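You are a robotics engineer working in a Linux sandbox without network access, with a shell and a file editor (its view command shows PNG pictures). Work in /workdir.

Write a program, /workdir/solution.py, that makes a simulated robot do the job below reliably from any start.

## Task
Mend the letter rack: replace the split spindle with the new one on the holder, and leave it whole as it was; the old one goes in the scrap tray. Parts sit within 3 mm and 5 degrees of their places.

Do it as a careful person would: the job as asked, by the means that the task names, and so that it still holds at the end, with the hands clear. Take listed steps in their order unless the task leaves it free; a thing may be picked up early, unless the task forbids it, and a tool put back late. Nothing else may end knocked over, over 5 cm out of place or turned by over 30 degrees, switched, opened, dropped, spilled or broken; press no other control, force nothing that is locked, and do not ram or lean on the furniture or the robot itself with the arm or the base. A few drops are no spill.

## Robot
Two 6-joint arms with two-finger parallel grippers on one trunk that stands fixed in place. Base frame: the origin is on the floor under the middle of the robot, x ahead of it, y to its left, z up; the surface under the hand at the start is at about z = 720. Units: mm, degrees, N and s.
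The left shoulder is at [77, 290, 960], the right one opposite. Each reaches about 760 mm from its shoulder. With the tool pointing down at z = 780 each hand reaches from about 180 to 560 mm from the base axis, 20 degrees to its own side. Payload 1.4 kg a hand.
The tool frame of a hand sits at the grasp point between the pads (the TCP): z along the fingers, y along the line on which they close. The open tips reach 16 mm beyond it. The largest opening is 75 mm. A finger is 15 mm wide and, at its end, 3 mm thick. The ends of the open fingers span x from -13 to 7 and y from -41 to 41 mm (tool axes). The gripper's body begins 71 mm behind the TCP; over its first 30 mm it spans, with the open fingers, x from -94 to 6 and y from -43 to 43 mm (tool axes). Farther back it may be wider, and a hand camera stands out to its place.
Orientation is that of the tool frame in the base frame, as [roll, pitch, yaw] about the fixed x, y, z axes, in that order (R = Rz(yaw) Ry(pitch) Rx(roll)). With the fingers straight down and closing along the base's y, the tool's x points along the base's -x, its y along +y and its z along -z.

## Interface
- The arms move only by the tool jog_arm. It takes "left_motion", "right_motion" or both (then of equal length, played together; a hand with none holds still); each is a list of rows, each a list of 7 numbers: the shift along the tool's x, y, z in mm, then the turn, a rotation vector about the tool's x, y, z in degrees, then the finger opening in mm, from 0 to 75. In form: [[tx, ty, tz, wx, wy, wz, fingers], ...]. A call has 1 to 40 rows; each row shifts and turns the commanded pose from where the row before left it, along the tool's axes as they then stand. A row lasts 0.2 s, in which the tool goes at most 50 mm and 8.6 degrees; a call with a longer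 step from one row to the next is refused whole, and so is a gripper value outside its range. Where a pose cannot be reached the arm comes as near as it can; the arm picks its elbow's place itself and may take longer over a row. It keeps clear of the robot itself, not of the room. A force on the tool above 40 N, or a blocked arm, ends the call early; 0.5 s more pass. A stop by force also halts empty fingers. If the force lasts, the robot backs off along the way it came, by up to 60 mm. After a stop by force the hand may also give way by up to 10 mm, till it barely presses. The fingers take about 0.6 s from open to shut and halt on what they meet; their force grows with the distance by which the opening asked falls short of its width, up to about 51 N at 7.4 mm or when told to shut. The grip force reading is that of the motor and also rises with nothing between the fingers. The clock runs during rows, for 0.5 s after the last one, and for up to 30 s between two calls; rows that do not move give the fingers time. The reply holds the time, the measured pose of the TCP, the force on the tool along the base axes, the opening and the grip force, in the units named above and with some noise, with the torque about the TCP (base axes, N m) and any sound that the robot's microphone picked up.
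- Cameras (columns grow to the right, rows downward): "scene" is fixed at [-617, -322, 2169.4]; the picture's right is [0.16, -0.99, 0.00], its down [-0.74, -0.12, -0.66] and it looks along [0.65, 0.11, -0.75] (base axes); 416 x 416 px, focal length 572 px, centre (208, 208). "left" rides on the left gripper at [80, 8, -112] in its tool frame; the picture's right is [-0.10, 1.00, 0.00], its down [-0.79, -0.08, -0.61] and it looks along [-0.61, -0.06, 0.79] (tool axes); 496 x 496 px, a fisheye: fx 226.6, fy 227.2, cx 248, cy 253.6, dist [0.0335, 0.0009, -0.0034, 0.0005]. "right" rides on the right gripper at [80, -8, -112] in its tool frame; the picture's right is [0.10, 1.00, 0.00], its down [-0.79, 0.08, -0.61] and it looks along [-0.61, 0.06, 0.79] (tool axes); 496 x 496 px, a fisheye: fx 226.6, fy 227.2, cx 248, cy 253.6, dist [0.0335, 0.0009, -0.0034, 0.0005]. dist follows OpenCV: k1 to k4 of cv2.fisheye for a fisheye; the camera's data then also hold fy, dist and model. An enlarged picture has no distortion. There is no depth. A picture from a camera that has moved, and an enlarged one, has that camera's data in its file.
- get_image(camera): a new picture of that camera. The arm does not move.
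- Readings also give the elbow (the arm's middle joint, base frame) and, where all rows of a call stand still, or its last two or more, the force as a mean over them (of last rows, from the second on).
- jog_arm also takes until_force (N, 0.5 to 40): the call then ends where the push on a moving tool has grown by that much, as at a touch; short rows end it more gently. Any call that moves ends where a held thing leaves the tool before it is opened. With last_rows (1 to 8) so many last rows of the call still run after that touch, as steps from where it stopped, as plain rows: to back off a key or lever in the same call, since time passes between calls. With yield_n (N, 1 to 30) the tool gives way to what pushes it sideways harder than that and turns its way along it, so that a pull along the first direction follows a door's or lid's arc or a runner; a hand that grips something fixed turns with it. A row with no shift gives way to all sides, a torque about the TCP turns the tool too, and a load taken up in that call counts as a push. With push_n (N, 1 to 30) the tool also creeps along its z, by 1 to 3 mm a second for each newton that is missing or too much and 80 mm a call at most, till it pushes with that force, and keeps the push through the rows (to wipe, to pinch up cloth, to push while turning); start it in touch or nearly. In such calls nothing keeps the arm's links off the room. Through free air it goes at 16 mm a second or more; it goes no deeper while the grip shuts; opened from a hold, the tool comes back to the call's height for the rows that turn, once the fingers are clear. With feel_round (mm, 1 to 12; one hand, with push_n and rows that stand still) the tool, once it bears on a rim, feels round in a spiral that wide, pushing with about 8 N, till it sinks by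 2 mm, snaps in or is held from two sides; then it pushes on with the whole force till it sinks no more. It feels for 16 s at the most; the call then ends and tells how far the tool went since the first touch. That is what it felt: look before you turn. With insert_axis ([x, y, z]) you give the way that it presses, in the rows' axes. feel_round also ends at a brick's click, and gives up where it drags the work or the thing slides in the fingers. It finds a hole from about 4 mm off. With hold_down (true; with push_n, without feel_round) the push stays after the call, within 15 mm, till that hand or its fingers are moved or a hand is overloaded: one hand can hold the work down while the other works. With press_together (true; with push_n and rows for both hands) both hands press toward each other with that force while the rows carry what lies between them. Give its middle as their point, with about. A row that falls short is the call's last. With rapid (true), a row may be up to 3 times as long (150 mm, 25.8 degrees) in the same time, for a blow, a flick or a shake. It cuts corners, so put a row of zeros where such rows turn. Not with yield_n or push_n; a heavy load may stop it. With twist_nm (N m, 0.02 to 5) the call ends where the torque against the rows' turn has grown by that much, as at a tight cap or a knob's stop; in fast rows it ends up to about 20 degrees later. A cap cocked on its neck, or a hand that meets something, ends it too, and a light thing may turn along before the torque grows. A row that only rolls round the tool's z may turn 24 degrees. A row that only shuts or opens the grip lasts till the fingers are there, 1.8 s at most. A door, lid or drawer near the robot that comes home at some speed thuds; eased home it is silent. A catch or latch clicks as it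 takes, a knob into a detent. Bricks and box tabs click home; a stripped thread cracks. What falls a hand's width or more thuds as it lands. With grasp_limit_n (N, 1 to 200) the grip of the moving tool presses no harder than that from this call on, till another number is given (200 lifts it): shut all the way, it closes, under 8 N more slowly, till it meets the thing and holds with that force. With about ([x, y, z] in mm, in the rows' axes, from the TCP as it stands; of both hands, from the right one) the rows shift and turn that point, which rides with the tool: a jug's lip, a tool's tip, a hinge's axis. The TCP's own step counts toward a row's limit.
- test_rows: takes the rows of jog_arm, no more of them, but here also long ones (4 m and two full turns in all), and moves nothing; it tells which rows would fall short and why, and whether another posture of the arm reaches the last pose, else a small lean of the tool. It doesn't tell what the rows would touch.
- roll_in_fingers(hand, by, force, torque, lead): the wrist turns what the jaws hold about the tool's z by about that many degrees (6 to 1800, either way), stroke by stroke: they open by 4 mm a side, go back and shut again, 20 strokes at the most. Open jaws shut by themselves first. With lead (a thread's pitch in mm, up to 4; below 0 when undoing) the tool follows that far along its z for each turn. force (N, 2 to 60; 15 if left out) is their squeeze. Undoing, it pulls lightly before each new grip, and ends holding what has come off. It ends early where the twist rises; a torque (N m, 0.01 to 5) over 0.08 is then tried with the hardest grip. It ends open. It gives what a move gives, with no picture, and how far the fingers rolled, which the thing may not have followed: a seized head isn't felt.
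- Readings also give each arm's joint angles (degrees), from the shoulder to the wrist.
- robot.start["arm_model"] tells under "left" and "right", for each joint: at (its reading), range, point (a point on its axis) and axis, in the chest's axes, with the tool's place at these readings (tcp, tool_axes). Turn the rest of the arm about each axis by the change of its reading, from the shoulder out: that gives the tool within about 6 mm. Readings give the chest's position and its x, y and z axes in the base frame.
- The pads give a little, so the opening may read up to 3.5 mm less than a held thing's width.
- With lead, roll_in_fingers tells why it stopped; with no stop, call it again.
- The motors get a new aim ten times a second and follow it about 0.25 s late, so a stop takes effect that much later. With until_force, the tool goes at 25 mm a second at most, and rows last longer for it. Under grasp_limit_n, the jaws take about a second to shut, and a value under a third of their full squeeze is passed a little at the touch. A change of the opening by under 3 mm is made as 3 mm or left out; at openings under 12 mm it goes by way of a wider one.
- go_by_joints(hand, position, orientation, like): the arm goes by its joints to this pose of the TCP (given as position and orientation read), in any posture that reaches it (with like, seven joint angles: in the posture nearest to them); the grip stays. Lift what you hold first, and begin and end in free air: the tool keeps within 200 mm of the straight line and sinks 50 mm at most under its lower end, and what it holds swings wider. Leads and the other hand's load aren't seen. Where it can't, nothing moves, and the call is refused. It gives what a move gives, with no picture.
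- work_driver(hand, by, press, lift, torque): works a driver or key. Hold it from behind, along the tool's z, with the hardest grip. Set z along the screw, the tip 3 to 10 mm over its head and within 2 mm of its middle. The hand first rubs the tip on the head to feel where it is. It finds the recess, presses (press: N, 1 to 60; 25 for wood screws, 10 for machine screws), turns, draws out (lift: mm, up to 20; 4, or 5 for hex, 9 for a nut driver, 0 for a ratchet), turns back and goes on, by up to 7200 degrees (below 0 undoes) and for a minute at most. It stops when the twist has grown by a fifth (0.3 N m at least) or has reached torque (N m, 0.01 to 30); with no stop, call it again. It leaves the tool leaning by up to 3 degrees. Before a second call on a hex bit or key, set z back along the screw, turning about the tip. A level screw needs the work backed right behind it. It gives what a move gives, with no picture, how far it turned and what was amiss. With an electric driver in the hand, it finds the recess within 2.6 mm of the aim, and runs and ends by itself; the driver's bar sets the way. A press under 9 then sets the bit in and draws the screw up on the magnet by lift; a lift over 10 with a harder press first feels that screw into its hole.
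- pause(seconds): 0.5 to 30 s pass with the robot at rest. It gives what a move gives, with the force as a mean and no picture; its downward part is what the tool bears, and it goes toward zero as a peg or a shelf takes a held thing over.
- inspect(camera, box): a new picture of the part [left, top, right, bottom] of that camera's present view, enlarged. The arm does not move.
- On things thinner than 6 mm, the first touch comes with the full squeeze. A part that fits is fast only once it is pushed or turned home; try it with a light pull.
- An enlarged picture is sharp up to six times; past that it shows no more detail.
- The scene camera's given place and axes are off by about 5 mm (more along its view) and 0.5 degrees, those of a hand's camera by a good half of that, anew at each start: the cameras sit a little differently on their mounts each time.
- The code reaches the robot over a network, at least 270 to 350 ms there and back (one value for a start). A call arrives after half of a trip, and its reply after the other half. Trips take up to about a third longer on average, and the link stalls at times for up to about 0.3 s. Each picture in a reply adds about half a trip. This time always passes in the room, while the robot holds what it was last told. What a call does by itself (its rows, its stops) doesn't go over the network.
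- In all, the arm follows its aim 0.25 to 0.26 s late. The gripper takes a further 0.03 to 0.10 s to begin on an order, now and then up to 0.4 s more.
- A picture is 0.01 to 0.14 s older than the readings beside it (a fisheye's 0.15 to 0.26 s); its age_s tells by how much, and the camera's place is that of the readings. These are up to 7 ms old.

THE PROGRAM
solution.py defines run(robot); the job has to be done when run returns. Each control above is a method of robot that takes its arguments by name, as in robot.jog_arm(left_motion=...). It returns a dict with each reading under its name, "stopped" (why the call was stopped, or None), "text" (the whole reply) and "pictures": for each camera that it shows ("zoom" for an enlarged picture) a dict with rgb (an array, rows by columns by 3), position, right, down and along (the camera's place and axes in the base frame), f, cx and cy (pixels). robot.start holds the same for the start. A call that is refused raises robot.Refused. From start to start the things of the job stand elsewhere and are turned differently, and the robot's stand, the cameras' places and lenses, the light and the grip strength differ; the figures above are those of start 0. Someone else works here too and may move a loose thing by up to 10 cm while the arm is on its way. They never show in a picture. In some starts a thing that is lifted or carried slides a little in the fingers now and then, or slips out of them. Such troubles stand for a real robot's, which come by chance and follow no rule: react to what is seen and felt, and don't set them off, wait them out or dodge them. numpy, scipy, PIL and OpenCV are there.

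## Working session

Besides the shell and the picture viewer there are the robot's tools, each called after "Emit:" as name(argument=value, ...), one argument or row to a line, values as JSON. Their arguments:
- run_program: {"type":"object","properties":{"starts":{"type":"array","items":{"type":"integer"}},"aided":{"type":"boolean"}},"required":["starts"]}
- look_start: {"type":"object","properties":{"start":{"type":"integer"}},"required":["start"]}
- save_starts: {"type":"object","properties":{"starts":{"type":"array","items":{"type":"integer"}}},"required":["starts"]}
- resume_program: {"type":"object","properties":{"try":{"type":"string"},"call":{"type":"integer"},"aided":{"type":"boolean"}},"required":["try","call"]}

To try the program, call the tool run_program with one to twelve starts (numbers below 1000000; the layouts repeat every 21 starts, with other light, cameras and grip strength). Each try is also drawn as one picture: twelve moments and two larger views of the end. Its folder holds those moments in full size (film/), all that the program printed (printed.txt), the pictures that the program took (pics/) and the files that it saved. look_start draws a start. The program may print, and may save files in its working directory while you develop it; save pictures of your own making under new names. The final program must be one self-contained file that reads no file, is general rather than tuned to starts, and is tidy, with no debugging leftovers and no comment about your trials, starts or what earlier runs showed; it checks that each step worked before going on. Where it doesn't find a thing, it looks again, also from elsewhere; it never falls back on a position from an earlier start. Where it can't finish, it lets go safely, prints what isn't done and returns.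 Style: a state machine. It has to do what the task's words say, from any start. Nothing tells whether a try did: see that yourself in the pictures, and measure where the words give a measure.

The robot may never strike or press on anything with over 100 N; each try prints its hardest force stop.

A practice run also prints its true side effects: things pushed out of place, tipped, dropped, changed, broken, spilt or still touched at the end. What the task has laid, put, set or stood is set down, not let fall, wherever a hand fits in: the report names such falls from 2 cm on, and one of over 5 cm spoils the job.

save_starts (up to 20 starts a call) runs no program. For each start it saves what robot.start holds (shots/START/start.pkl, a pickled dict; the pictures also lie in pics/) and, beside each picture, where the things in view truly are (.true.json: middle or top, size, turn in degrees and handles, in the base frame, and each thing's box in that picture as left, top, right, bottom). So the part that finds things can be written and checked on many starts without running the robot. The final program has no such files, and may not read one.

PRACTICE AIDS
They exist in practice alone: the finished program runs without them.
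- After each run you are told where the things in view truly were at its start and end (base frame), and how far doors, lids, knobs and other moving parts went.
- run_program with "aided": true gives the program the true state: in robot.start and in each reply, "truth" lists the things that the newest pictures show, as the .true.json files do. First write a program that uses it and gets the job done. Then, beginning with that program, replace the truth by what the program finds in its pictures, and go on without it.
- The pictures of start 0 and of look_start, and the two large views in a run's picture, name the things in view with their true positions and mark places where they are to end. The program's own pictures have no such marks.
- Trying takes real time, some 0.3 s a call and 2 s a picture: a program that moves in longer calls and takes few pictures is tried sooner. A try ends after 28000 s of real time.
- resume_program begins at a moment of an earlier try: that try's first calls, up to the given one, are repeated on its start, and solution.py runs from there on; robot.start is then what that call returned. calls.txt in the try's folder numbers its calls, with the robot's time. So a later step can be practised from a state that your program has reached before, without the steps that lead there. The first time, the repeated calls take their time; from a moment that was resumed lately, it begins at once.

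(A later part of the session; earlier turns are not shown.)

```bash
cd /workdir; cat src/60_hand.py src/65_world.py
```

```text
# ----------------------------------------------------------------------------
# A hand: where it truly is, what it holds and what it has been told
# ----------------------------------------------------------------------------

PADS = (-2, 0, 8)
LEAST_GAP = 3.0
NO_LOAD = np.zeros((0, 3))

# Where the left hand overlooks the table from: x, y and azimuth. The right hand mirrors it.
LOOKOUTS = [(320, 140, 0), (300, 320, 0), (420, 110, -25), (300, 300, 30), (230, 120, -10)]
LOOKOUT_Z = 1060

# Spheres round an arm, as blends of its elbow, two wrist joints and wrist motor, with their radii.
ARM_SPHERES = np.array([(1, 0, 0, 0, 60), (0.75, 0.25, 0, 0, 65), (0.5, 0.5, 0, 0, 58), (0.25, 0.75, 0, 0, 50),
                        (0, 1, 0, 0, 48), (0, 0, 1, 0, 44), (0, 0, 0, 1, 46)])


class Hand(Frame):
    """The true tool frame: the readings, corrected by joint errors that the pictures reveal."""

    def __init__(self, start, name):
        super().__init__()
        self.name = name
        self.arm = Arm(start, name)
        self.errors, self.calibrated = np.zeros(6), False
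        self.mount = Frame(None, self)
        self.grip = Frame(pose(PADS), self)
        self.held = None
        self.fingers = [Body("finger", finger_solids(side), None, self) for side in (1, -1)]
        self.palm = Body("palm", palm_solids(), None, self)
        self.take(start)
        self.command, self.opening = self.read, 75
        picture = start["pictures"][name]
        self.camera = Camera(inverse(self.read) @ picture_pose(picture), self.mount)
        self.camera.balance(picture)
        self.lens = View(picture, self.camera)
        Fit({self.mount: (3, 3, 3, 0, 0, 0)}).follow([self.lens], self.fingers, [self.palm], 6)
        self.home = self.lookout(*LOOKOUTS[1])

    def lookout(self, x, y, azimuth):
        return pose([x, y * self.arm.side, LOOKOUT_Z], hand_rotation(azimuth * self.arm.side, 30))

    def take(self, reply):
        """Takes over the readings of a reply."""
        rotation = Rotation.from_euler("xyz", reply[self.name + "_orientation"], degrees=True)
        self.read = pose(reply[self.name + "_position"], rotation.as_matrix())
        self.angles = np.array(reply[self.name + "_joint angles"])[JOINTS]
        self.gap = reply[self.name + "_finger_gap"]
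        for side, finger in zip((1, -1), self.fingers):
            finger.local = pose([0, side * self.gap / 2, 0])
        self._origin = self.read @ inverse(self.arm.forward(self.angles))
        self.adjust(self.errors, 0.0)

    def state(self):
        return self.errors

    def adjust(self, state, change):
        self.errors = state + change
        self.local = self._origin @ self.arm.forward(self.angles + self.errors)

    def displace(self, shift):
        """Takes the hand to be a little elsewhere."""
        here, there = self.arm.solve(np.array([self.world, shifted(self.world, shift)]))[0]
        self.adjust(self.errors, there - here)

    @property
    def spread(self):
        """How far each joint's error may be off, in degrees."""
        return [0.7] * 6 if self.calibrated else [1.2, 0.8, 0.8, 2.0, 2.5, 2.5]

    @property
    def bodies(self):
        return [*self.fingers, self.palm]

    @property
    def grasp(self):
        """The hand's pose in the frame of the held part."""
        return inverse(self.held.world) @ self.world

    @property
    def load(self):
        """The outermost points of the held part, in the tool frame."""
        return self.held.seen_from(self.grasp) if self.held else NO_LOAD

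    @property
    def lag(self):
        """How far the hand stands above its command."""
        return self.read[2, 3] - self.command[2, 3]

    def spheres(self, poses, opening, loaded=False):
        """Centres and radii of spheres that fill the hand and arm at each pose."""
        own = tool_spheres(round(opening), self.arm.side)
        if loaded and self.held:
            own = np.r_[own, np.c_[apply(inverse(self.grasp), self.held.spheres[:, :3]), self.held.spheres[:, 3]]]
        arm = ARM_SPHERES[:, :4] @ self.arm.solve(poses)[2]
        return np.concatenate([apply(poses, own[:, :3]), arm], -2), np.r_[own[:, 3], ARM_SPHERES[:, 4]]

    def hold(self, part):
        self.held, part.hand = part, self
        self.grip.local = pose(PADS)
        part.ride_on(self.grip)

    def let_go(self):
        part, self.held = self.held, None
        part.hand = None
        part.ride_on(None)
        return part

    def commands(self, poses):
        """The commands that bring the hand truly to the poses."""
        return self.arm.forward(self.arm.solve(poses, self.errors)[0].clip(*(self.arm.limits + [1.5, -1.5]).T))

    def room(self, poses):
        """The least room that the poses leave to a joint's end."""
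        return self.arm.solve(poses, self.errors)[1]

    def rows(self, commands):
        """Rows of jog_arm that lead through the commanded poses."""
        steps = [inverse(a) @ b for a, b in zip([self.command, *commands], commands)]
        return [[*step[:3, 3].tolist(), *rotvec(step).tolist(), float(self.opening)] for step in steps]


# ----------------------------------------------------------------------------
# What the robot knows of the table and the things on it
# ----------------------------------------------------------------------------

TABLE_AREA = ((120, 1000), (-650, 650))
DOUBTFUL, SEEN, SURE, SHARP = 0.3, 0.5, 0.65, 0.75  # confirmed shares of an outline


class Table:
    """The places at which pictures have shown the bare table top."""

    CELL = 10

    def __init__(self):
        xs, ys = (np.arange(a, b, self.CELL) for a, b in TABLE_AREA)
        self.cells = flat_poses(grid(xs, ys), [0], TABLE_Z)[:, :3, 3]
        self.bare = np.zeros((len(xs), len(ys)), np.uint8)

    def add(self, view, hiding):
        """Marks the cells that a picture shows bare, from near, not too low and not behind the hiding bodies."""
        pixels, sights = view.pixels(self.cells), view.camera.point - self.cells
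        seen = view.inside(pixels) & (norm(sights) < np.minimum(700, 3.5 * sights[:, 2]))
        seen[seen] = view.cast(hiding, pixels[seen])[1] < 0
        columns, rows = pixels[seen].round().astype(int).T
        self.bare.reshape(-1)[seen] |= view.shares[rows, columns, TABLE] > 0.7

    def strike(self, point):
        """Takes the cells round a point off the map."""
        self.bare.reshape(-1)[norm((self.cells - point)[:, :2]) < 100] = 0

    def _top(self):
        """The largest bare patch."""
        _, labels, sizes, _ = cv2.connectedComponentsWithStats(cv2.medianBlur(self.bare, 3), connectivity=4)
        return np.uint8(labels == 1 + sizes[1:, cv2.CC_STAT_AREA].argmax())

    def room(self, points):
        """How far the bare top reaches round each point."""
        room = cv2.distanceTransform(np.pad(self._top()[1:-1, 1:-1], 1), cv2.DIST_L2, 5) * self.CELL
        index = ((points[..., :2] - self.cells[0, :2]) / self.CELL).round().astype(int)
        index = np.clip(index, 0, np.array(room.shape) - 1)
        return room[index[..., 0], index[..., 1]]

    def inland(self, points):
        """How far each point lies within the outline of the top."""
        sides = ConvexHull(self.cells[self._top().ravel() > 0, :2]).equations
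        return -(points[..., :2] @ sides[:, :2].T + sides[:, 2]).max(-1)

    def unexplained(self, things):
        """The cells within the outline that are neither bare nor by one of some things."""
        cells = self.cells[(self._top().ravel() == 0) & (self.inland(self.cells) > 30)]
        return cells[np.min([thing.distance(cells) for thing in things], 0) > 60]


def around(point, reach=150):
    return [(value - reach, value + reach) for value in point[:2]]


class World:
    def __init__(self, robot):
        self.robot = robot
        self.hands = [Hand(robot.start, name) for name in SIDES]
        self.table, self.trunk = Table(), make_trunk()
        self.rack, self.holder, self.tray, self.leaflet = make_rack(), make_holder(), make_tray(), make_leaflet()
        self.rail, self.finials = make_rail(), [make_finial(), make_finial()]
        self.split, self.new = make_spindle("split spindle", WORN), make_spindle("new spindle", PALE)
        self.sound = [make_spindle("spindle", PALE), make_spindle("spindle", PALE)]
        self.new.sit(self.holder, pose([0, 0, HOLDER_FOOT]))
        self.seats = {self.rail: pose([0, 0, RAIL_FOOT])}
        for finial, x in zip(self.finials, (-POST_X, POST_X)):
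            self.seats[finial] = pose([x, 0, FINIAL_FOOT])
        for spindle, x in zip([self.split, *self.sound], (0, -PITCH, PITCH)):
            self.seats[spindle] = pose([x, 0, SPINDLE_FOOT])
        for part, seat in self.seats.items():
            part.sit(self.rack, seat)
        self.things = [self.rack, self.holder, self.tray, self.leaflet, self.new, *self.seats]
        self.seats[self.new] = self.seats[self.split]
        self.greyness = {x: 0.0 for x in (0, -PITCH, PITCH)}
        self.sounds = []

    @property
    def mapped(self):
        return not self.unmapped and all(hand.calibrated for hand in self.hands)

    @property
    def unmapped(self):
        """The things, parts aside, whose places are not known."""
        return [thing for thing in self.things if not thing.known and not isinstance(thing, Part)]

    @property
    def lost(self):
        return [thing for thing in self.things if not thing.known and isinstance(thing, Part)]

    def other(self, hand):
        return self.hands[1 - self.hands.index(hand)]

    def group(self, thing):
        """A thing and what sits in it."""
        return [thing] + [other for other in self.things if other.parent is thing]

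    def known(self, without=()):
        return [thing for thing in self.things if thing.root.known and thing not in without]

    def obstacles(self, without=None):
        return [self.trunk] + self.known([without])

    def covers(self, bodies):
        """What may hide the bodies from a camera."""
        return [body for hand in self.hands for body in hand.bodies] + self.known(bodies)

    def take(self, reply):
        """Takes over the readings and sounds of a reply."""
        for hand in self.hands:
            if hand.name + "_position" in reply:
                hand.take(reply)
        self.sounds += re.findall(r"heard: (.*)", reply["text"])
        return reply

    def picture(self, hand):
        picture = self.take(self.robot.get_image(camera=hand.name))["pictures"][hand.name]
        hand.camera.balance(picture)
        return View(picture, hand.camera)

    def close_up(self, hand, points):
        """An enlarged picture of some points and 25 mm round them."""
        pixels = hand.lens.pixels(points)
        low, high = pixels.min(0), pixels.max(0)
        margin = 25 * hand.lens.focal[0] / norm(points - hand.camera.point).min()
        half = int(np.clip((high - low).max() / 2 + margin, 42, 130))
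        middle = np.clip((low + high) / 2, half, hand.lens.size - half).astype(int)
        reply = self.robot.inspect(camera=hand.name, box=np.r_[middle - half, middle + half].tolist())
        return View(self.take(reply)["pictures"]["zoom"], hand.camera)

    def _merit(self, fit, bodies):
        """The confirmed share of some bodies' outlines. The rail's holes add to it: they tell which way up it is.
        Its sides look alike all along, so where it lies loose, its ends must agree as well."""
        if self.rail is not bodies[0] or not fit.edges:
            return fit.share(*bodies)
        view = fit.edges[0].view
        face = 12 * (apply(inverse(self.rail.world), view.camera.point)[2] > 6)
        points = [[(x + step, 0, face) for x in PITCH * np.arange(-2, 3)] for step in (-8, 0, 8)]
        before, holes, after = view.sample(view.pixels(apply(self.rail.world, points)))[..., 0] + 5
        merit = fit.share(self.rail) + max(0, 0.8 - np.median(holes / np.minimum(before, after)))
        confirmed, shown = fit.support(self.rail, beyond=RAIL_END - 0.1)
        return merit if self.rail.parent else merit * min(1, 2 * (confirmed + 2) / (shown + 4))

    def _try_poses(self, views, frame, bodies, poses, spread, least=0):
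        """(merit, fit, pose) for some poses of a frame, each fitted to pictures of bodies, the best first.
        Staying counts for a pose. Those with less than so many confirmed points are left out."""
        before, found = frame.local, []
        for frame.local in poses:
            fit = Fit({frame: spread}).follow(views, bodies, self.covers(bodies), np.clip(bodies[0].size / 15, 4, 12))
            (confirmed, shown), merit = fit.support(*bodies), self._merit(fit, bodies)
            stays = max(norm((frame.local - before)[:3, 3]), turn_between(frame.local, before)) < 8
            if confirmed >= least:
                found.append(((merit > DOUBTFUL, (merit + 0.15 * stays - 0.4) * shown), merit, fit, frame.local))
        frame.local = before
        return [item[1:] for item in sorted(found, key=lambda item: item[0], reverse=True)]

    def _floor(self, point):
        """The thing whose floor lies under a point, and that floor's height; or None and 0."""
        for host in (self.tray, self.rack, self.holder):
            low, high = host.solids[0].cloud.min(0), host.solids[0].cloud.max(0)
            local = apply(inverse(host.world), point)
            if host.known and ((low < local) & (local < high))[:2].all():
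                return host, high[2]
        return None, 0.0

    def _on_floor(self, view, part, T):
        """A part's pose, moved along the line of sight onto the floor that it shows against."""
        middle, height = apply(T, part.centre), apply(T, part.cloud)[:, 2].min() - TABLE_Z
        sight = (view.camera.point - middle) / (view.camera.point - middle)[2]
        return shifted(T, sight * (self._floor(middle + (10 - height) * sight)[1] - height))

    def _free_seats(self, part):
        """(host, seat) for the seats that a part belongs in and no other part has taken."""
        seats = [(self.rack, self.seats[part])] + [(self.holder, pose([0, 0, HOLDER_FOOT]))] * (part is self.new)
        return [(host, seat) for host, seat in seats
                if host.known and not any(np.allclose(other.local, seat) for other in self.group(host)[1:])]

    def locate(self, hand, view, thing, area, spread=(10, 10, 0, 0, 0, 8), guesses=()):
        """Searches a picture for a loose thing. If a close-up confirms it, moves it there."""
        group = self.group(thing)
        search = Search(view, group, self.covers(group))
        poses = [T for rest, period in thing.rests for T in search.find(rest, period, area)]
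        if isinstance(thing, Part):
            poses = [self._on_floor(view, thing, thing.alike(T)) for T in poses
                     if self.table.inland(apply(T, thing.centre)) > 15]
        tried = self._try_poses([view], thing, group, [*guesses, *poses], spread)
        while tried and tried[0][0] > DOUBTFUL:
            poses = np.array([T for _, _, T in tried])
            near = norm(apply(poses, [thing.centre]) - apply(poses[0], thing.centre))[:, 0] < thing.size
            views = [self.close_up(hand, apply(poses[0], thing.cloud))] + [view] * (thing is self.rail)
            for merit, fit, T in self._try_poses(views, thing, group, poses[near][:10], spread, 20)[:1]:
                if merit > SEEN:
                    thing.local = T
                    return fit
            tried = list(itertools.compress(tried, ~near))
        return None

    def _guesses(self, part):
        """Poses in which a lost part would not stand out from the table: in or on a seat, or in the letter slot."""
        seats = [shifted(host.world @ seat, height * UP)
                 for host, seat in self._free_seats(part) for height in (0, part.depth)]
        slot = flat_poses(grid([x for x in range(-75, 76, 15) if x], (19, 27, 36, 45)), [0], BASE_TOP)
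        return seats + [self.rack.world @ spot @ rest for spot in slot for rest, _ in part.rests if part is self.rail]

    def recover(self, hand, part, area):
        """Searches a new picture for a lost part: resting on a floor, in a seat, or else askew."""
        part.ride_on(None)
        view, found = self.picture(hand), []
        for spread, favour in (((10, 10, 3, 0, 0, 8), 0.2), ((10, 10, 5, 6, 6, 8), 0.0)):
            fit = self.locate(hand, view, part, area, spread, self._guesses(part))
            found += [(self._merit(fit, [part]) + favour, favour > 0, part.local)] if fit else []
            if found and found[0][0] > SURE + favour:
                break
        part.known = part.fallen = bool(found)
        if found:
            _, level, part.local = max(found, key=lambda item: item[0])
            resting, part.spread = self._on_floor(view, part, part.local), ASKEW
            if level and abs(resting[2, 3] - part.point[2]) < 7:
                part.local, part.spread = resting, FLAT
            for host, seat in self._free_seats(part):
                if lean(part.world) < 6 and norm(part.point - apply(host.world, seat[:3, 3])) < 6:
                    part.sit(host, seat)
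            if part is self.split and self._floor(part.middle)[0] is self.tray:
                part.ride_on(self.tray)
        return part.known

    def _find_in_fingers(self, hand, view, so_far):
        """Tries which way a held part has slid between the pads, and whether a swing explains it clearly better."""
        slides = [pose([x, 0, z]) for x, z in grid((-6, 0, 6), (-6, 0, 6))]
        swings = [turned([0, way * angle, 0]) for angle in (10, 20, 30, 45, 60, 75, 90, 120, 150) for way in (1, -1)]
        pads, start = pose(PADS), hand.grip.local
        for changes in (slides, swings):
            poses = [pads @ change @ inverse(pads) @ start for change in changes]
            merit, fit, T = self._try_poses([view], hand.grip, [hand.held], poses, (4, 1, 4, 2, 8, 2))[0]
            if merit > max(SEEN, so_far + 0.2) and fit.support(hand.held)[1] > 40:
                hand.grip.local = T
            so_far = max(so_far, merit)

    def survey(self):
        """Calibrates the hands on the rack, maps the table and searches it for what is not yet known."""
        views = {hand: self.picture(hand) for hand in self.hands}
        rack, place = self.rack, self.rack.local
        fits = {hand: self.locate(hand, view, rack, TABLE_AREA, (15, 15, 15, 4, 4, 8))
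                for hand, view in views.items()}
        seeing = [hand for hand in self.hands if fits[hand]]
        if not seeing:
            return
        if rack.known and norm(rack.point - place[:3, 3]) < 20:
            rack.local, spread = place, (3, 3, 0, 0, 0, 2)
        else:
            rack.sit(None, flat_poses([rack.point[:2]], [heading(rack.world[:3, 0])], TABLE_Z)[0])
            spread = (50, 50, 0, 0, 0, 20)
        fit = Fit({rack: spread, **{hand: hand.spread for hand in seeing}})
        fit.match([edges for hand in seeing for edges in fits[hand].edges])
        for hand in seeing:
            hand.calibrated = True
            self.table.add(views[hand], self.covers([]))
            for thing in self.unmapped:
                thing.known = bool(self.locate(hand, views[hand], thing, TABLE_AREA))

    def _align(self, hand, views, reach):
        free = {thing: thing.spread for thing in self.known([self.leaflet]) if thing.parent is None}
        free[hand] = hand.spread
        if hand.held:
            free[hand.grip] = (2, 1, 2, 2, 5, 2)
        bodies = self.known([self.leaflet])
        fit = Fit(free).follow(views[:1], bodies, self.covers(bodies), reach)
        return fit.follow(views, bodies, self.covers(bodies), 2.5) if views[1:] else fit

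    def _realign(self, hand, views, first):
        """Fits again with other reaches, and from beside the first fit's start. Returns the clearly best fit."""
        best, most = first, 1.03 * first.weight()
        for reach, x, y in ((4, 0, 0), (16, 0, 0), (4, 5, 0), (4, -5, 0), (4, 0, 5), (4, 0, -5)):
            first.undo()
            hand.displace(self.rack.world[:3, :2] @ (x, y))
            fit = self._align(hand, views, reach)
            if fit.weight() > most:
                best, most = fit, fit.weight()
        best.redo()
        return best

    def _doubtful(self, fit, wanted, close):
        """The loose things that a fit should have confirmed and has not. A part seen close must fit well."""
        loose = [thing for thing in self.known([self.leaflet]) if thing.parent is None]
        limits = {thing: (25, DOUBTFUL / 2) for thing in loose}
        limits.update({thing: (5, SURE if close and isinstance(thing, Part) else SEEN)
                       for thing in loose if thing in wanted})
        return [thing for thing, (shown, share) in limits.items()
                if fit.support(*self.group(thing))[1] > shown and self._merit(fit, self.group(thing)) < share]

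    def look(self, hand, wanted, points=None):
        """Corrects the hand and the things in its view, and searches for those that have moved."""
        views = [self.picture(hand)] + ([] if points is None else [self.close_up(hand, points)])
        wanted = [thing.root for thing in wanted]
        fit = self._align(hand, views, 8)
        vague = views[1:] and self.rack in wanted and fit.share(self.rack) < SHARP
        if vague or set(self._doubtful(fit, wanted, views[1:])) & set(wanted):
            fit = self._realign(hand, views, fit)
        doubtful = self._doubtful(fit, wanted, views[1:])
        held = fit.share(hand.held) if hand.held else 1.0
        if doubtful or held < SURE:
            moved = [thing for root in doubtful for thing in self.group(root)]
            if fit.share(*self.known([hand.held, *moved])) < SEEN:
                fit.undo()
            if held < SURE:
                self._find_in_fingers(hand, views[-1], held)
            fits = [self.locate(hand, views[0], thing, around(thing.point), guesses=[thing.local])
                    for thing in doubtful]
            close_ups = [found.edges[0].view for found in fits if found]
            fit = self._align(hand, views + close_ups, 3 if close_ups else 8)
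        self.table.add(views[0], self.covers([]))
        if self.split.parent is self.rack and fit.share(self.rack) > SEEN:
            self._tell_spindles(views[0])
        return fit

    def _tell_spindles(self, view):
        """Takes the spindle that has looked the most weathered so far for the split one."""
        spindles = [self.split, *self.sound]
        for spindle in spindles:
            pixels = view.pixels(apply(spindle.world, np.outer(np.arange(14, 82, 3), UP)))
            shown = view.inside(pixels) & (view.cast([spindle, *self.covers([spindle])], pixels)[1] == 0)
            shares = colour_shares(view.sample(pixels[None]))[0, shown]
            self.greyness[spindle.local[0, 3]] += (shares[:, WORN] - 1.5 * shares[:, PALE]).sum()
        for spindle, x in zip(spindles, sorted(self.greyness, key=self.greyness.get, reverse=True)):
            self.seats[spindle] = pose([x, 0, SPINDLE_FOOT])
            spindle.sit(self.rack, self.seats[spindle])
        self.seats[self.new] = self.seats[self.split]
```

```bash
cd /workdir; cat src/70_plan.py src/80_motion.py
```

```text
# ----------------------------------------------------------------------------
# Planning: which hand goes where, how it is turned, and by which way
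# ----------------------------------------------------------------------------

HOVER_Z = TABLE_Z + 135
AMPLE = 20.0
FLOOR = TABLE_Z - 3  # the fingertips may brush the table
HANDY_X, HANDY_REACH = 230.0, 520.0  # a part is easy to take beyond this x, and up to so far from a shoulder
HOLDS = (55.5, 47, 27, 18.5, -10)  # places on the rail, between its holes, at which to press it down


class Trouble(Exception):
    """A step cannot be done as planned."""


class Moved(Trouble):
    """A thing is no longer where the plan needs it."""


class Places:
    """Poses at which a part may be set down in a host or on the table, every way round, with their costs."""

    def __init__(self, part, host, poses, costs):
        self.host = host
        self.poses = (poses[:, None] @ part.symmetries).reshape(-1, 4, 4)
        self.costs = np.repeat(costs, len(part.symmetries)).astype(float)


def clearance(spheres, obstacles):
    """For each set of spheres, its least distance from the table and the obstacles, up to AMPLE."""
    centres, radii = spheres
    gaps = np.minimum(centres[..., 2] - FLOOR, AMPLE + radii)
    for thing in obstacles:
        reach = thing.size / 2 + thing.margin + AMPLE
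        near = norm(centres - thing.middle) < reach + radii
        if near.any():
            gaps[near] = np.minimum(gaps[near], thing.distance(centres[near]) - thing.margin)
    return (gaps - radii).min(-1)


def separation(spheres, others):
    """For each set of spheres, its least distance from one other set."""
    centres, radii = spheres
    gaps = (cdist(centres.reshape(-1, 3), others[0]) - others[1]).min(1)
    return (gaps.reshape(centres.shape[:-1]) - radii).min(-1)


def raised(poses, heights):
    poses = poses.copy()
    poses[..., 2, 3] += heights
    return poses


def hover(poses, load=NO_LOAD, least=35.0):
    """The poses lifted till the fingertips and a load pass over everything."""
    lowest = apply(poses, np.r_[load, [(0, 0, 20)]])[..., 2].min(-1)
    return raised(poses, np.maximum(HOVER_Z - lowest, least))


def scarce(amount, least, enough):
    """A cost that is nothing for enough, 2 for the least that will do, and infinite below that."""
    return np.where(amount < least, np.inf, 2 * (np.maximum(enough - amount, 0) / (enough - least)) ** 2)


def fingertip(poses):
    """The point of the shut fingertips, in the tool frame, that touches a level face."""
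    down = np.clip(-5 * poses[..., 2, :3], -1, 1)
    return down * [5.6, 2.8, 0] + [0.8, 0, 16]


def leverage(hold_x):
    """How many times harder than the pull a hand must press on the rail, hold_x towards that post."""
    return (POST_X + RACK_END) / (hold_x + RACK_END)


class Planner:
    def __init__(self, world):
        self.world = world
        self.hands = world.hands
        self.rng = np.random.default_rng(0)
        self.doubt = 0.0

    def firmness(self, force):
        """The cost of having only so much force for a finial's catch. It grows with each failure."""
        return (3 + 18 * self.doubt) * scarce(force, 10, 28)

    def rank(self, hand, poses, costs, part=None, grasp=None, count=1, other_at=None, slack=0):
        """Costs and indices of the best few poses that the hand can come down to from above, to take or leave
        a part, with its fingertips in its camera's sight. The other hand is at home, or at other_at. With slack,
        the hand may brush things by that much."""
        load, opening = (part.seen_from(grasp), part.opening(grasp)) if part else (NO_LOAD, 0)
        tool = tool_spheres(opening, hand.arm.side)
        costs = costs + self.doubt * self.rng.random(len(poses))
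        costs += scarce(poses[:, 2, :3] @ hand.camera.local[:3, 3], -120, 40)
        costs[(poses[:, 2] @ np.c_[tool[:, :3], np.ones(len(tool))].T - tool[:, 3]).min(1) < FLOOR] = np.inf
        order = np.flatnonzero(np.isfinite(costs))
        costs[order] += scarce(hand.room(poses[order]), 5, 15) + scarce(hand.room(hover(poses[order], load)), 3, 8)
        order = np.argsort(costs)[:min(np.isfinite(costs).sum(), 3000)]
        obstacles, other, found = self.world.obstacles(part), self.world.other(hand), []
        beside = other.spheres(other.home if other_at is None else other_at, other.gap)
        sight = np.linspace(hand.camera.local[:3, 3], PADS, 20)[:-2]
        for begin in range(0, len(order), 50):
            batch = order[begin:begin + 50]
            if len(found) == count and costs[batch[0]] > found[-1][0]:
                break
            stages = np.array([poses[batch], raised(poses[batch], 15), hover(poses[batch], load)])
            spheres = hand.spheres(stages, opening)
            gaps = clearance(spheres, obstacles) + slack
            total = costs[batch] + scarce(gaps[0], 1, 4) / 4 + scarce(gaps[1:].min(0), 1, 6) / 2
            total += scarce(separation((spheres[0][::2], spheres[1]), beside).min(0), 8, 30)
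            total += 3 * (clearance((apply(poses[batch], sight), 0.0), obstacles) < 0)
            found = sorted(found + [item for item in zip(total, batch) if np.isfinite(item[0])])[:count]
        return found

    def place(self, hand, part, grasp, places, other_at=None):
        """The cost and the pose of the best of a part's places; or None."""
        poses = places.poses @ grasp
        costs = places.costs + scarce(-np.abs(poses[:, 2, 1]), -0.85, -0.5)
        if places.host and part in self.world.finials:
            costs += self.firmness(np.maximum(hand.arm.strength(poses, -1), 10))
            costs += scarce(-abs(grasp[2, 1]), -0.35, -0.3)
        found = self.rank(hand, poses, costs, part, grasp, other_at=other_at)
        return (found[0][0], places.poses[found[0][1]]) if found else None

    def set_down(self, hand, places):
        """The best of some places for the held part, as the hands stand now; or None."""
        placing = self.place(hand, hand.held, hand.grasp, places, self.world.other(hand).world)
        return placing and placing[1]

    def parking(self, part, lays=None):
        """Places for a part on the bare table, away from other things, best before the rack, so far within
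        reach that it still is if someone moves it, and so far from the edges that it cannot roll off if it slips."""
        table, things = self.world.table, self.world.known([part])
        spots = flat_poses(grid(range(200, 700, 25), range(-500, 501, 25)), [0], TABLE_Z)
        poses, costs = part.laid(spots, lays or part.lays)
        points = apply(poses, part.spheres[:, :3])
        apart = np.min([thing.distance(points).min(-1) - thing.margin for thing in things], 0)
        costs += scarce(table.room(points).min(-1), 25, 70) + scarce(apart, 30, 80)
        middles = points.mean(1)[:, :2]
        costs += scarce(table.inland(middles), 25, 200) * (1.0 if part is self.world.rail else 2.5)
        costs += scarce(cdist(middles, table.unexplained(things)[:, :2]).min(1, initial=200), 30, 200)
        reach = cdist(middles, [hand.arm.base[:2] for hand in self.hands]).min(1)
        costs += 2 * scarce(np.minimum(middles[:, 0] - HANDY_X, HANDY_REACH - reach), -60, 100)
        away = middles - part.middle[:2]
        costs += norm(away) / 300 + 0.5 * (1 + unit(away) @ self.world.rack.world[:2, 1])
        best = np.argsort(costs)[:min(np.isfinite(costs).sum(), 100000 // len(part.symmetries))]
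        places = Places(part, None, poses[best], costs[best])
        places.costs += turn_between(places.poses, part.world) / 120
        return places

    def destination(self, part):
        """The places at which a part is to end: the split spindle in the tray, with at least one end on its
        floor; any other part in its seat, the way round that it was if it can."""
        tray, rack = self.world.tray, self.world.rack
        if part is self.world.split:
            spots = tray.world @ flat_poses(grid((-22, 0, 22), (-8, 8)), (0, 15), TRAY_FLOOR)
            return Places(part, tray, *part.laid(spots, part.lays))
        places = Places(part, rack, (rack.world @ self.world.seats[part])[None], [0])
        places.costs += (8 if part is self.world.rail else 3) * (part.symmetries[:, part.axis, part.axis] < 0)
        return places

    def stopover(self, hand):
        """Where to park the held part so that it can be taken on from there, or else anywhere, if need be
        slanting as it is; or None."""
        part = hand.held
        places, goal = self.parking(part), self.destination(part)
        ends = np.outer([-60, 60], np.eye(3)[part.axis]) + part.centre
        first = T = self.set_down(hand, places)
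        if first is None:
            return self.set_down(hand, self.parking(part, every_way(0, part.world[:3, :3])))
        for _ in range(20):
            if T is None or self.carry(part, part.settled(T), goal):
                break
            places.costs[norm(apply(places.poses, ends) - apply(T, ends)).max(-1) < 70] = np.inf
            T = self.set_down(hand, places)
        return first if T is None else T

    def picks(self, part, T, count=1, slack=0):
        """(cost, hand, grasp) for the ways to take a part that lies in a pose, the best first."""
        options = []
        for hand, (cost, grasp) in itertools.product(self.hands, part.grasps):
            found = self.rank(hand, T @ part.symmetries @ grasp, cost, part, grasp, count, slack=slack)
            options += [(total, hand, part.symmetries[index] @ grasp) for total, index in found]
        return sorted(options, key=lambda option: option[0])

    def carry(self, part, T, places, slack=0):
        """The best hand and grasp for bringing a part from a pose to one of some places; or None."""
        best, plan = np.inf, None
        for cost, hand, grasp in self.picks(part, T, slack=slack):
            if cost + places.costs.min(initial=np.inf) >= best:
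                break
            placing = self.place(hand, part, grasp, places)
            if placing and cost + placing[0] < best:
                best, plan = cost + placing[0], (hand, grasp)
        return plan

    def transfer(self, part, places):
        """The hand and grasp for bringing a part to one of some places, or else to a stopover; or None."""
        plan = self.carry(part, part.world, places)
        for slack in (0, 2, 4, 7):
            plan = plan or self.carry(part, part.world, self.parking(part), slack)
        return plan

    def _holds(self, hand, side):
        """Costs, places along the rail and poses for pressing the rack down with shut fingertips."""
        rack = self.world.rack.world
        turns = np.array([pose(rotation=hand_rotation(azimuth, tilt, roll)) for azimuth in range(0, 360, 15)
                          for tilt in range(10, 75, 12) for roll in range(-90, 91, 45)])
        turns[:, :3, 3] = -(turns[:, :3, :3] @ fingertip(turns)[..., None])[..., 0]
        places = np.repeat(HOLDS, len(turns))
        poses = np.tile(turns, (len(HOLDS), 1, 1))
        poses[:, :3, 3] += apply(rack, np.outer(side * places, [1, 0, 0]) + RAIL_TOP * UP)
        angles = hand.arm.solve(poses)[0]
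        lead = hand.arm.give(angles, [0, 0, 16], -14 * UP) * leverage(places)[:, None]
        costs = (norm(lead) / 20) ** 2 + (angles[:, 5] / 120) ** 2
        costs += self.firmness(hand.arm.strength(poses, -1) / leverage(places))
        found = self.rank(hand, raised(poses, 5), costs, count=1200)
        order = [index for _, index in found]
        return np.array([cost for cost, _ in found]), places[order], poses[order]

    def pull(self, finial):
        """The pulling hand with its pose on the finial, and the holding hand's place and pose on the rack."""
        side = np.sign(finial.local[0, 3])
        holds = {hand: self._holds(self.world.other(hand), side) for hand in self.hands}
        spheres = {hand: self.world.other(hand).spheres(holds[hand][2], 0) for hand in self.hands}
        best, plan, parking = np.inf, None, self.parking(finial)
        for cost, hand, grasp in self.picks(finial, finial.world, count=4):
            T = finial.world @ grasp
            cost += self.firmness(hand.arm.strength(T, 1)) + 4 * hand.arm.give(hand.arm.solve(T)[0], PADS, UP)[3] ** 2
            costs, places, poses = holds[hand]
            worth = np.flatnonzero(cost + costs < best)
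            if not len(worth):
                continue
            centres, radii = spheres[hand]
            gaps = [separation((centres[worth], radii), hand.spheres(stage, finial.opening(grasp)))
                    for stage in (T, raised(T, 20), hover(T))]
            total = cost + costs[worth] + scarce(np.min(gaps, axis=0), 3, 15)
            if total.min() < best and self.place(hand, finial, grasp, parking):
                index = worth[total.argmin()]
                best = total.min()
                plan = hand, grasp, places[index], inverse(self.world.rack.world) @ poses[index]
        return plan

    def overlook(self, point):
        """A hand, and a pose from which its camera looks down on a point, if it can unhindered; or None."""
        stances = list(itertools.product(range(-180, 180, 30), (0, 15, 30), (40, 130, 220)))
        eyes = np.array([pose([*point[:2], TABLE_Z + 300]) @ turned([0, 0, azimuth])
                         @ pose([-back, 0, 0], hand_rotation(0, tilt)) for azimuth, tilt, back in stances])
        _, tilts, backs = np.transpose(stances)
        costs = backs / 50 + np.abs(np.degrees(np.arctan2(backs, 300)) - tilts - 10) / 15
        sights = point + np.arange(30, 150, 6)[:, None] * unit(eyes[:, None, :3, 3] - point)
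        costs += np.clip(12 - clearance((sights, 0.0), self.world.obstacles()), 0, 16) / 3
        options = []
        for hand in self.hands:
            poses = eyes @ pose(-hand.camera.local[:3, 3])
            options += [(cost, hand, poses[index]) for cost, index in self.rank(hand, poses, costs)]
        return min(options, key=lambda option: option[0])[1:] if options else None

    def _sweep(self, hand, A, B):
        """Poses from A to B by evenly turning joints, without a dip."""
        poses = hand.arm.forward(np.linspace(*hand.arm.solve(np.array([A, B]))[0], 50))
        poses[:, 2, 3] = np.maximum(poses[:, 2, 3], np.linspace(A[2, 3], B[2, 3], 50))
        return poses

    def route(self, hand, goal):
        """Legs that lead a hand up, and over everything to a pose; or None."""
        other = self.world.other(hand)
        beside, obstacles = other.spheres(other.world, other.gap, True), self.world.obstacles(hand.held)
        rise = line(hand.world, hover(hand.world, hand.load, 0.0), 50)
        rise = rise[:max(np.cumprod(hand.room(rise) > min(2, hand.room(hand.world) - 0.5)).sum(), 1)]
        top = rise[-1]
        apart = separation(hand.spheres(rise, hand.gap, True), beside)
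        for wanted, vias, lift in itertools.product((12, 4, 4 - 4 * self.doubt), ([], [hand.home]), (0, 40, 90)):
            if apart.min() < min(wanted, apart[0] - 3):
                continue
            stops = [top, raised(top, lift), *vias, raised(goal, lift), goal]
            legs = [self._sweep(hand, A, B) for A, B in zip(stops, stops[1:])]
            path = np.concatenate(legs)
            spheres = hand.spheres(path, hand.gap, True)
            gaps = np.minimum(clearance(spheres, obstacles), separation(spheres, beside))
            room = hand.room(path)
            if gaps.min() >= min(wanted, gaps[0] - 2, gaps[-1] - 2) and room.min() >= min(1, room[0] - 1):
                return [rise] + legs
        return None


# ----------------------------------------------------------------------------
# Moving the soft arms
# ----------------------------------------------------------------------------

LASTING_LEAD = 55.0  # mm by which a command may lead its hand when a call ends
OVERSHOOT = 12.0  # mm by which a hand goes on below its goal while it meets nothing


def effort(A, B):
    """How many rows the steps from poses A to poses B take at full pace."""
    return np.maximum(norm(B[..., :3, 3] - A[..., :3, 3]) / 40, turn_between(A, B) / 7.5)


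class Push:
    """A hand's push on what it touches now: at a point of the tool, upwards (way 1) or downwards (way -1)."""

    def __init__(self, hand, point, way):
        self.hand, self.force = hand, 0.0
        self.angles = hand.arm.solve(hand.read)[0]
        self.origin = hand.read @ inverse(hand.arm.forward(self.angles))
        self.lead = hand.arm.give(self.angles + hand.errors, point, way * UP)
        self.most = hand.arm.strength(hand.read, way)
        self.softness = norm((self.commands([1.0])[0] - hand.read)[:3, 3])

    def commands(self, forces):
        return self.origin @ self.hand.arm.forward(self.angles + np.outer(np.minimum(forces, self.most), self.lead))


class Motion:
    def __init__(self, world, planner):
        self.world, self.planner = world, planner

    def _jog(self, steps):
        """Leads each of some hands' commands through its poses, one to a row."""
        rows = {hand.name + "_motion": hand.rows(poses) for hand, poses in steps.items()}
        reply = self.world.take(self.world.robot.jog_arm(**rows))
        halted = reply["stopped"] or ("out of reach" in reply["text"] and "a pose is out of reach")
        if halted:
            self.world.take(self.world.robot.pause(seconds=1))
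        for hand in self.world.hands:
            if "now the measured one" in reply["text"] or (halted and hand in steps):
                hand.command = hand.read
            elif hand in steps:
                hand.command = steps[hand][-1]
        for hand in self.world.hands:
            if hand.held and hand.gap < LEAST_GAP:
                part = hand.let_go()
                part.lose()
                raise Trouble(f"the {part.name} slipped out")
        if halted:
            raise Trouble(halted)

    def play(self, hand, commands, still=0):
        """Leads a hand's command through some poses, and then rests for some rows."""
        steps = [hand.command]
        for command in commands:
            steps += list(line(steps[-1], command, 1 + int(effort(steps[-1], command))))
        steps = steps[1:] + steps[-1:] * still
        room = hand.arm.solve(np.array([hand.command, *steps]))[1]
        if room.min() < min(1.0, room[0] - 0.5):
            raise Trouble("a pose is out of reach")
        for begin in range(0, len(steps), 40):
            self._jog({hand: steps[begin:begin + 40]})

    def fingers(self, hand, opening):
        if hand.opening != opening:
            hand.opening = opening
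            self.play(hand, [], still=4)

    def glide(self, hand, path, pace=0.6):
        """Follows a path of closely spaced poses, setting off and arriving gently."""
        run = np.r_[0, np.cumsum(effort(path[:-1], path[1:]))]
        if run[-1] > 0.05:
            parts = np.linspace(0, 1, 3 + int(run[-1] / pace))[1:]
            spots = np.interp(parts ** 2 * (3 - 2 * parts) * run[-1], run, np.arange(len(path)))
            index = np.minimum(spots.astype(int), len(path) - 2)
            poses = [between(path[k], path[k + 1], spot - k) for k, spot in zip(index, spots)]
            self.play(hand, hand.commands(np.array(poses)))

    def straight(self, hand, goal):
        self.glide(hand, line(hand.world, goal, 50), pace=0.3)

    def travel(self, hand, goal):
        """Goes up and over to a pose. If the other hand bars the way, that one goes home first, or else both do."""
        other = self.world.other(hand)
        legs = self.planner.route(hand, goal)
        if legs is None:
            if self.planner.route(other, other.home) is None:
                self._follow(hand, self.planner.route(hand, hand.home))
            self._follow(other, self.planner.route(other, other.home))
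            legs = self.planner.route(hand, goal)
        self._follow(hand, legs)

    def _follow(self, hand, legs):
        if legs is None:
            raise Trouble(f"there is no free way for the {hand.name} hand")
        for leg in legs:
            self.glide(hand, leg, pace=0.45 if hand.held else 0.6)
            if norm((hand.command - hand.read)[:3, 3]) > 12:
                hand.command = hand.read
        hand.command = between(hand.command, hand.read, 1 / 3)

    def go_home(self, hand):
        if effort(hand.world, hand.home) > 1:
            self.travel(hand, hand.home)

    def steer(self, hand, frame, goal, rise=None):
        """One step of a frame of the hand towards a pose; with rise, to above or below it."""
        shift = 0.7 * (goal[:3, 3] - frame.point)
        if rise is not None:
            shift[2] = rise
        turn = rotvec(goal @ inverse(frame.world))
        turn *= 0.6 * (norm(turn) > 0.5)
        self.play(hand, [pose(frame.point + shift) @ turned(turn) @ pose(-frame.point) @ hand.command])

    def settle(self, hand, frame, goal, level=True):
        """Brings a frame of the hand to a pose; with level false, only to above or below it."""
        for _ in range(8):
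            off = goal[:3, 3] - frame.point
            if norm(off * [1, 1, 0.6 * level]) < 0.7 and turn_between(goal, frame.world) < 0.9:
                break
            self.steer(hand, frame, goal, None if level else 0.0)

    def lower(self, hand, frame, goal):
        """Lowers a frame of the hand towards a pose till it meets something. Returns its height above it."""
        free_lag = hand.lag + 8
        while hand.lag < free_lag + 5 and frame.point[2] > goal[2, 3] - OVERSHOOT:
            before = frame.point[2]
            self.steer(hand, frame, goal if hand.lag < free_lag + 3 else frame.world, -2.5)
            if frame.point[2] < before - 1.5:
                free_lag = max(hand.lag, free_lag - 2)
        return frame.point[2] - goal[2, 3]

    def lift(self, hand, start, height):
        """Draws the held part straight up to some height above a pose."""
        while hand.held.point[2] < start[2, 3] + height:
            if hand.lag < -25:
                raise Trouble(f"the {hand.held.name} is stuck")
            self.steer(hand, hand.held, start, 3.5)

    def press(self, forces):
        """Raises some pushes together to their forces for a moment, then eases them to what can last."""
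        lead = max(push.softness * min(force, push.most) for push, force in forces.items())
        count, lasting = 3 + int(lead / 25), min(1.0, LASTING_LEAD / lead)
        steps = {}
        for push, force in forces.items():
            ramps = [np.linspace(push.force, force, count)[1:], [force] * 2]
            ramps += [np.linspace(force, lasting * force, count)[1:]] if lasting < 1 else []
            steps[push.hand], push.force = push.commands(np.concatenate(ramps)), lasting * force
        self._jog(steps)

    def ease(self, hand):
        """Stops pushing."""
        self.play(hand, line(hand.command, hand.read, 1 + int(5 * effort(hand.command, hand.read))), still=1)
```

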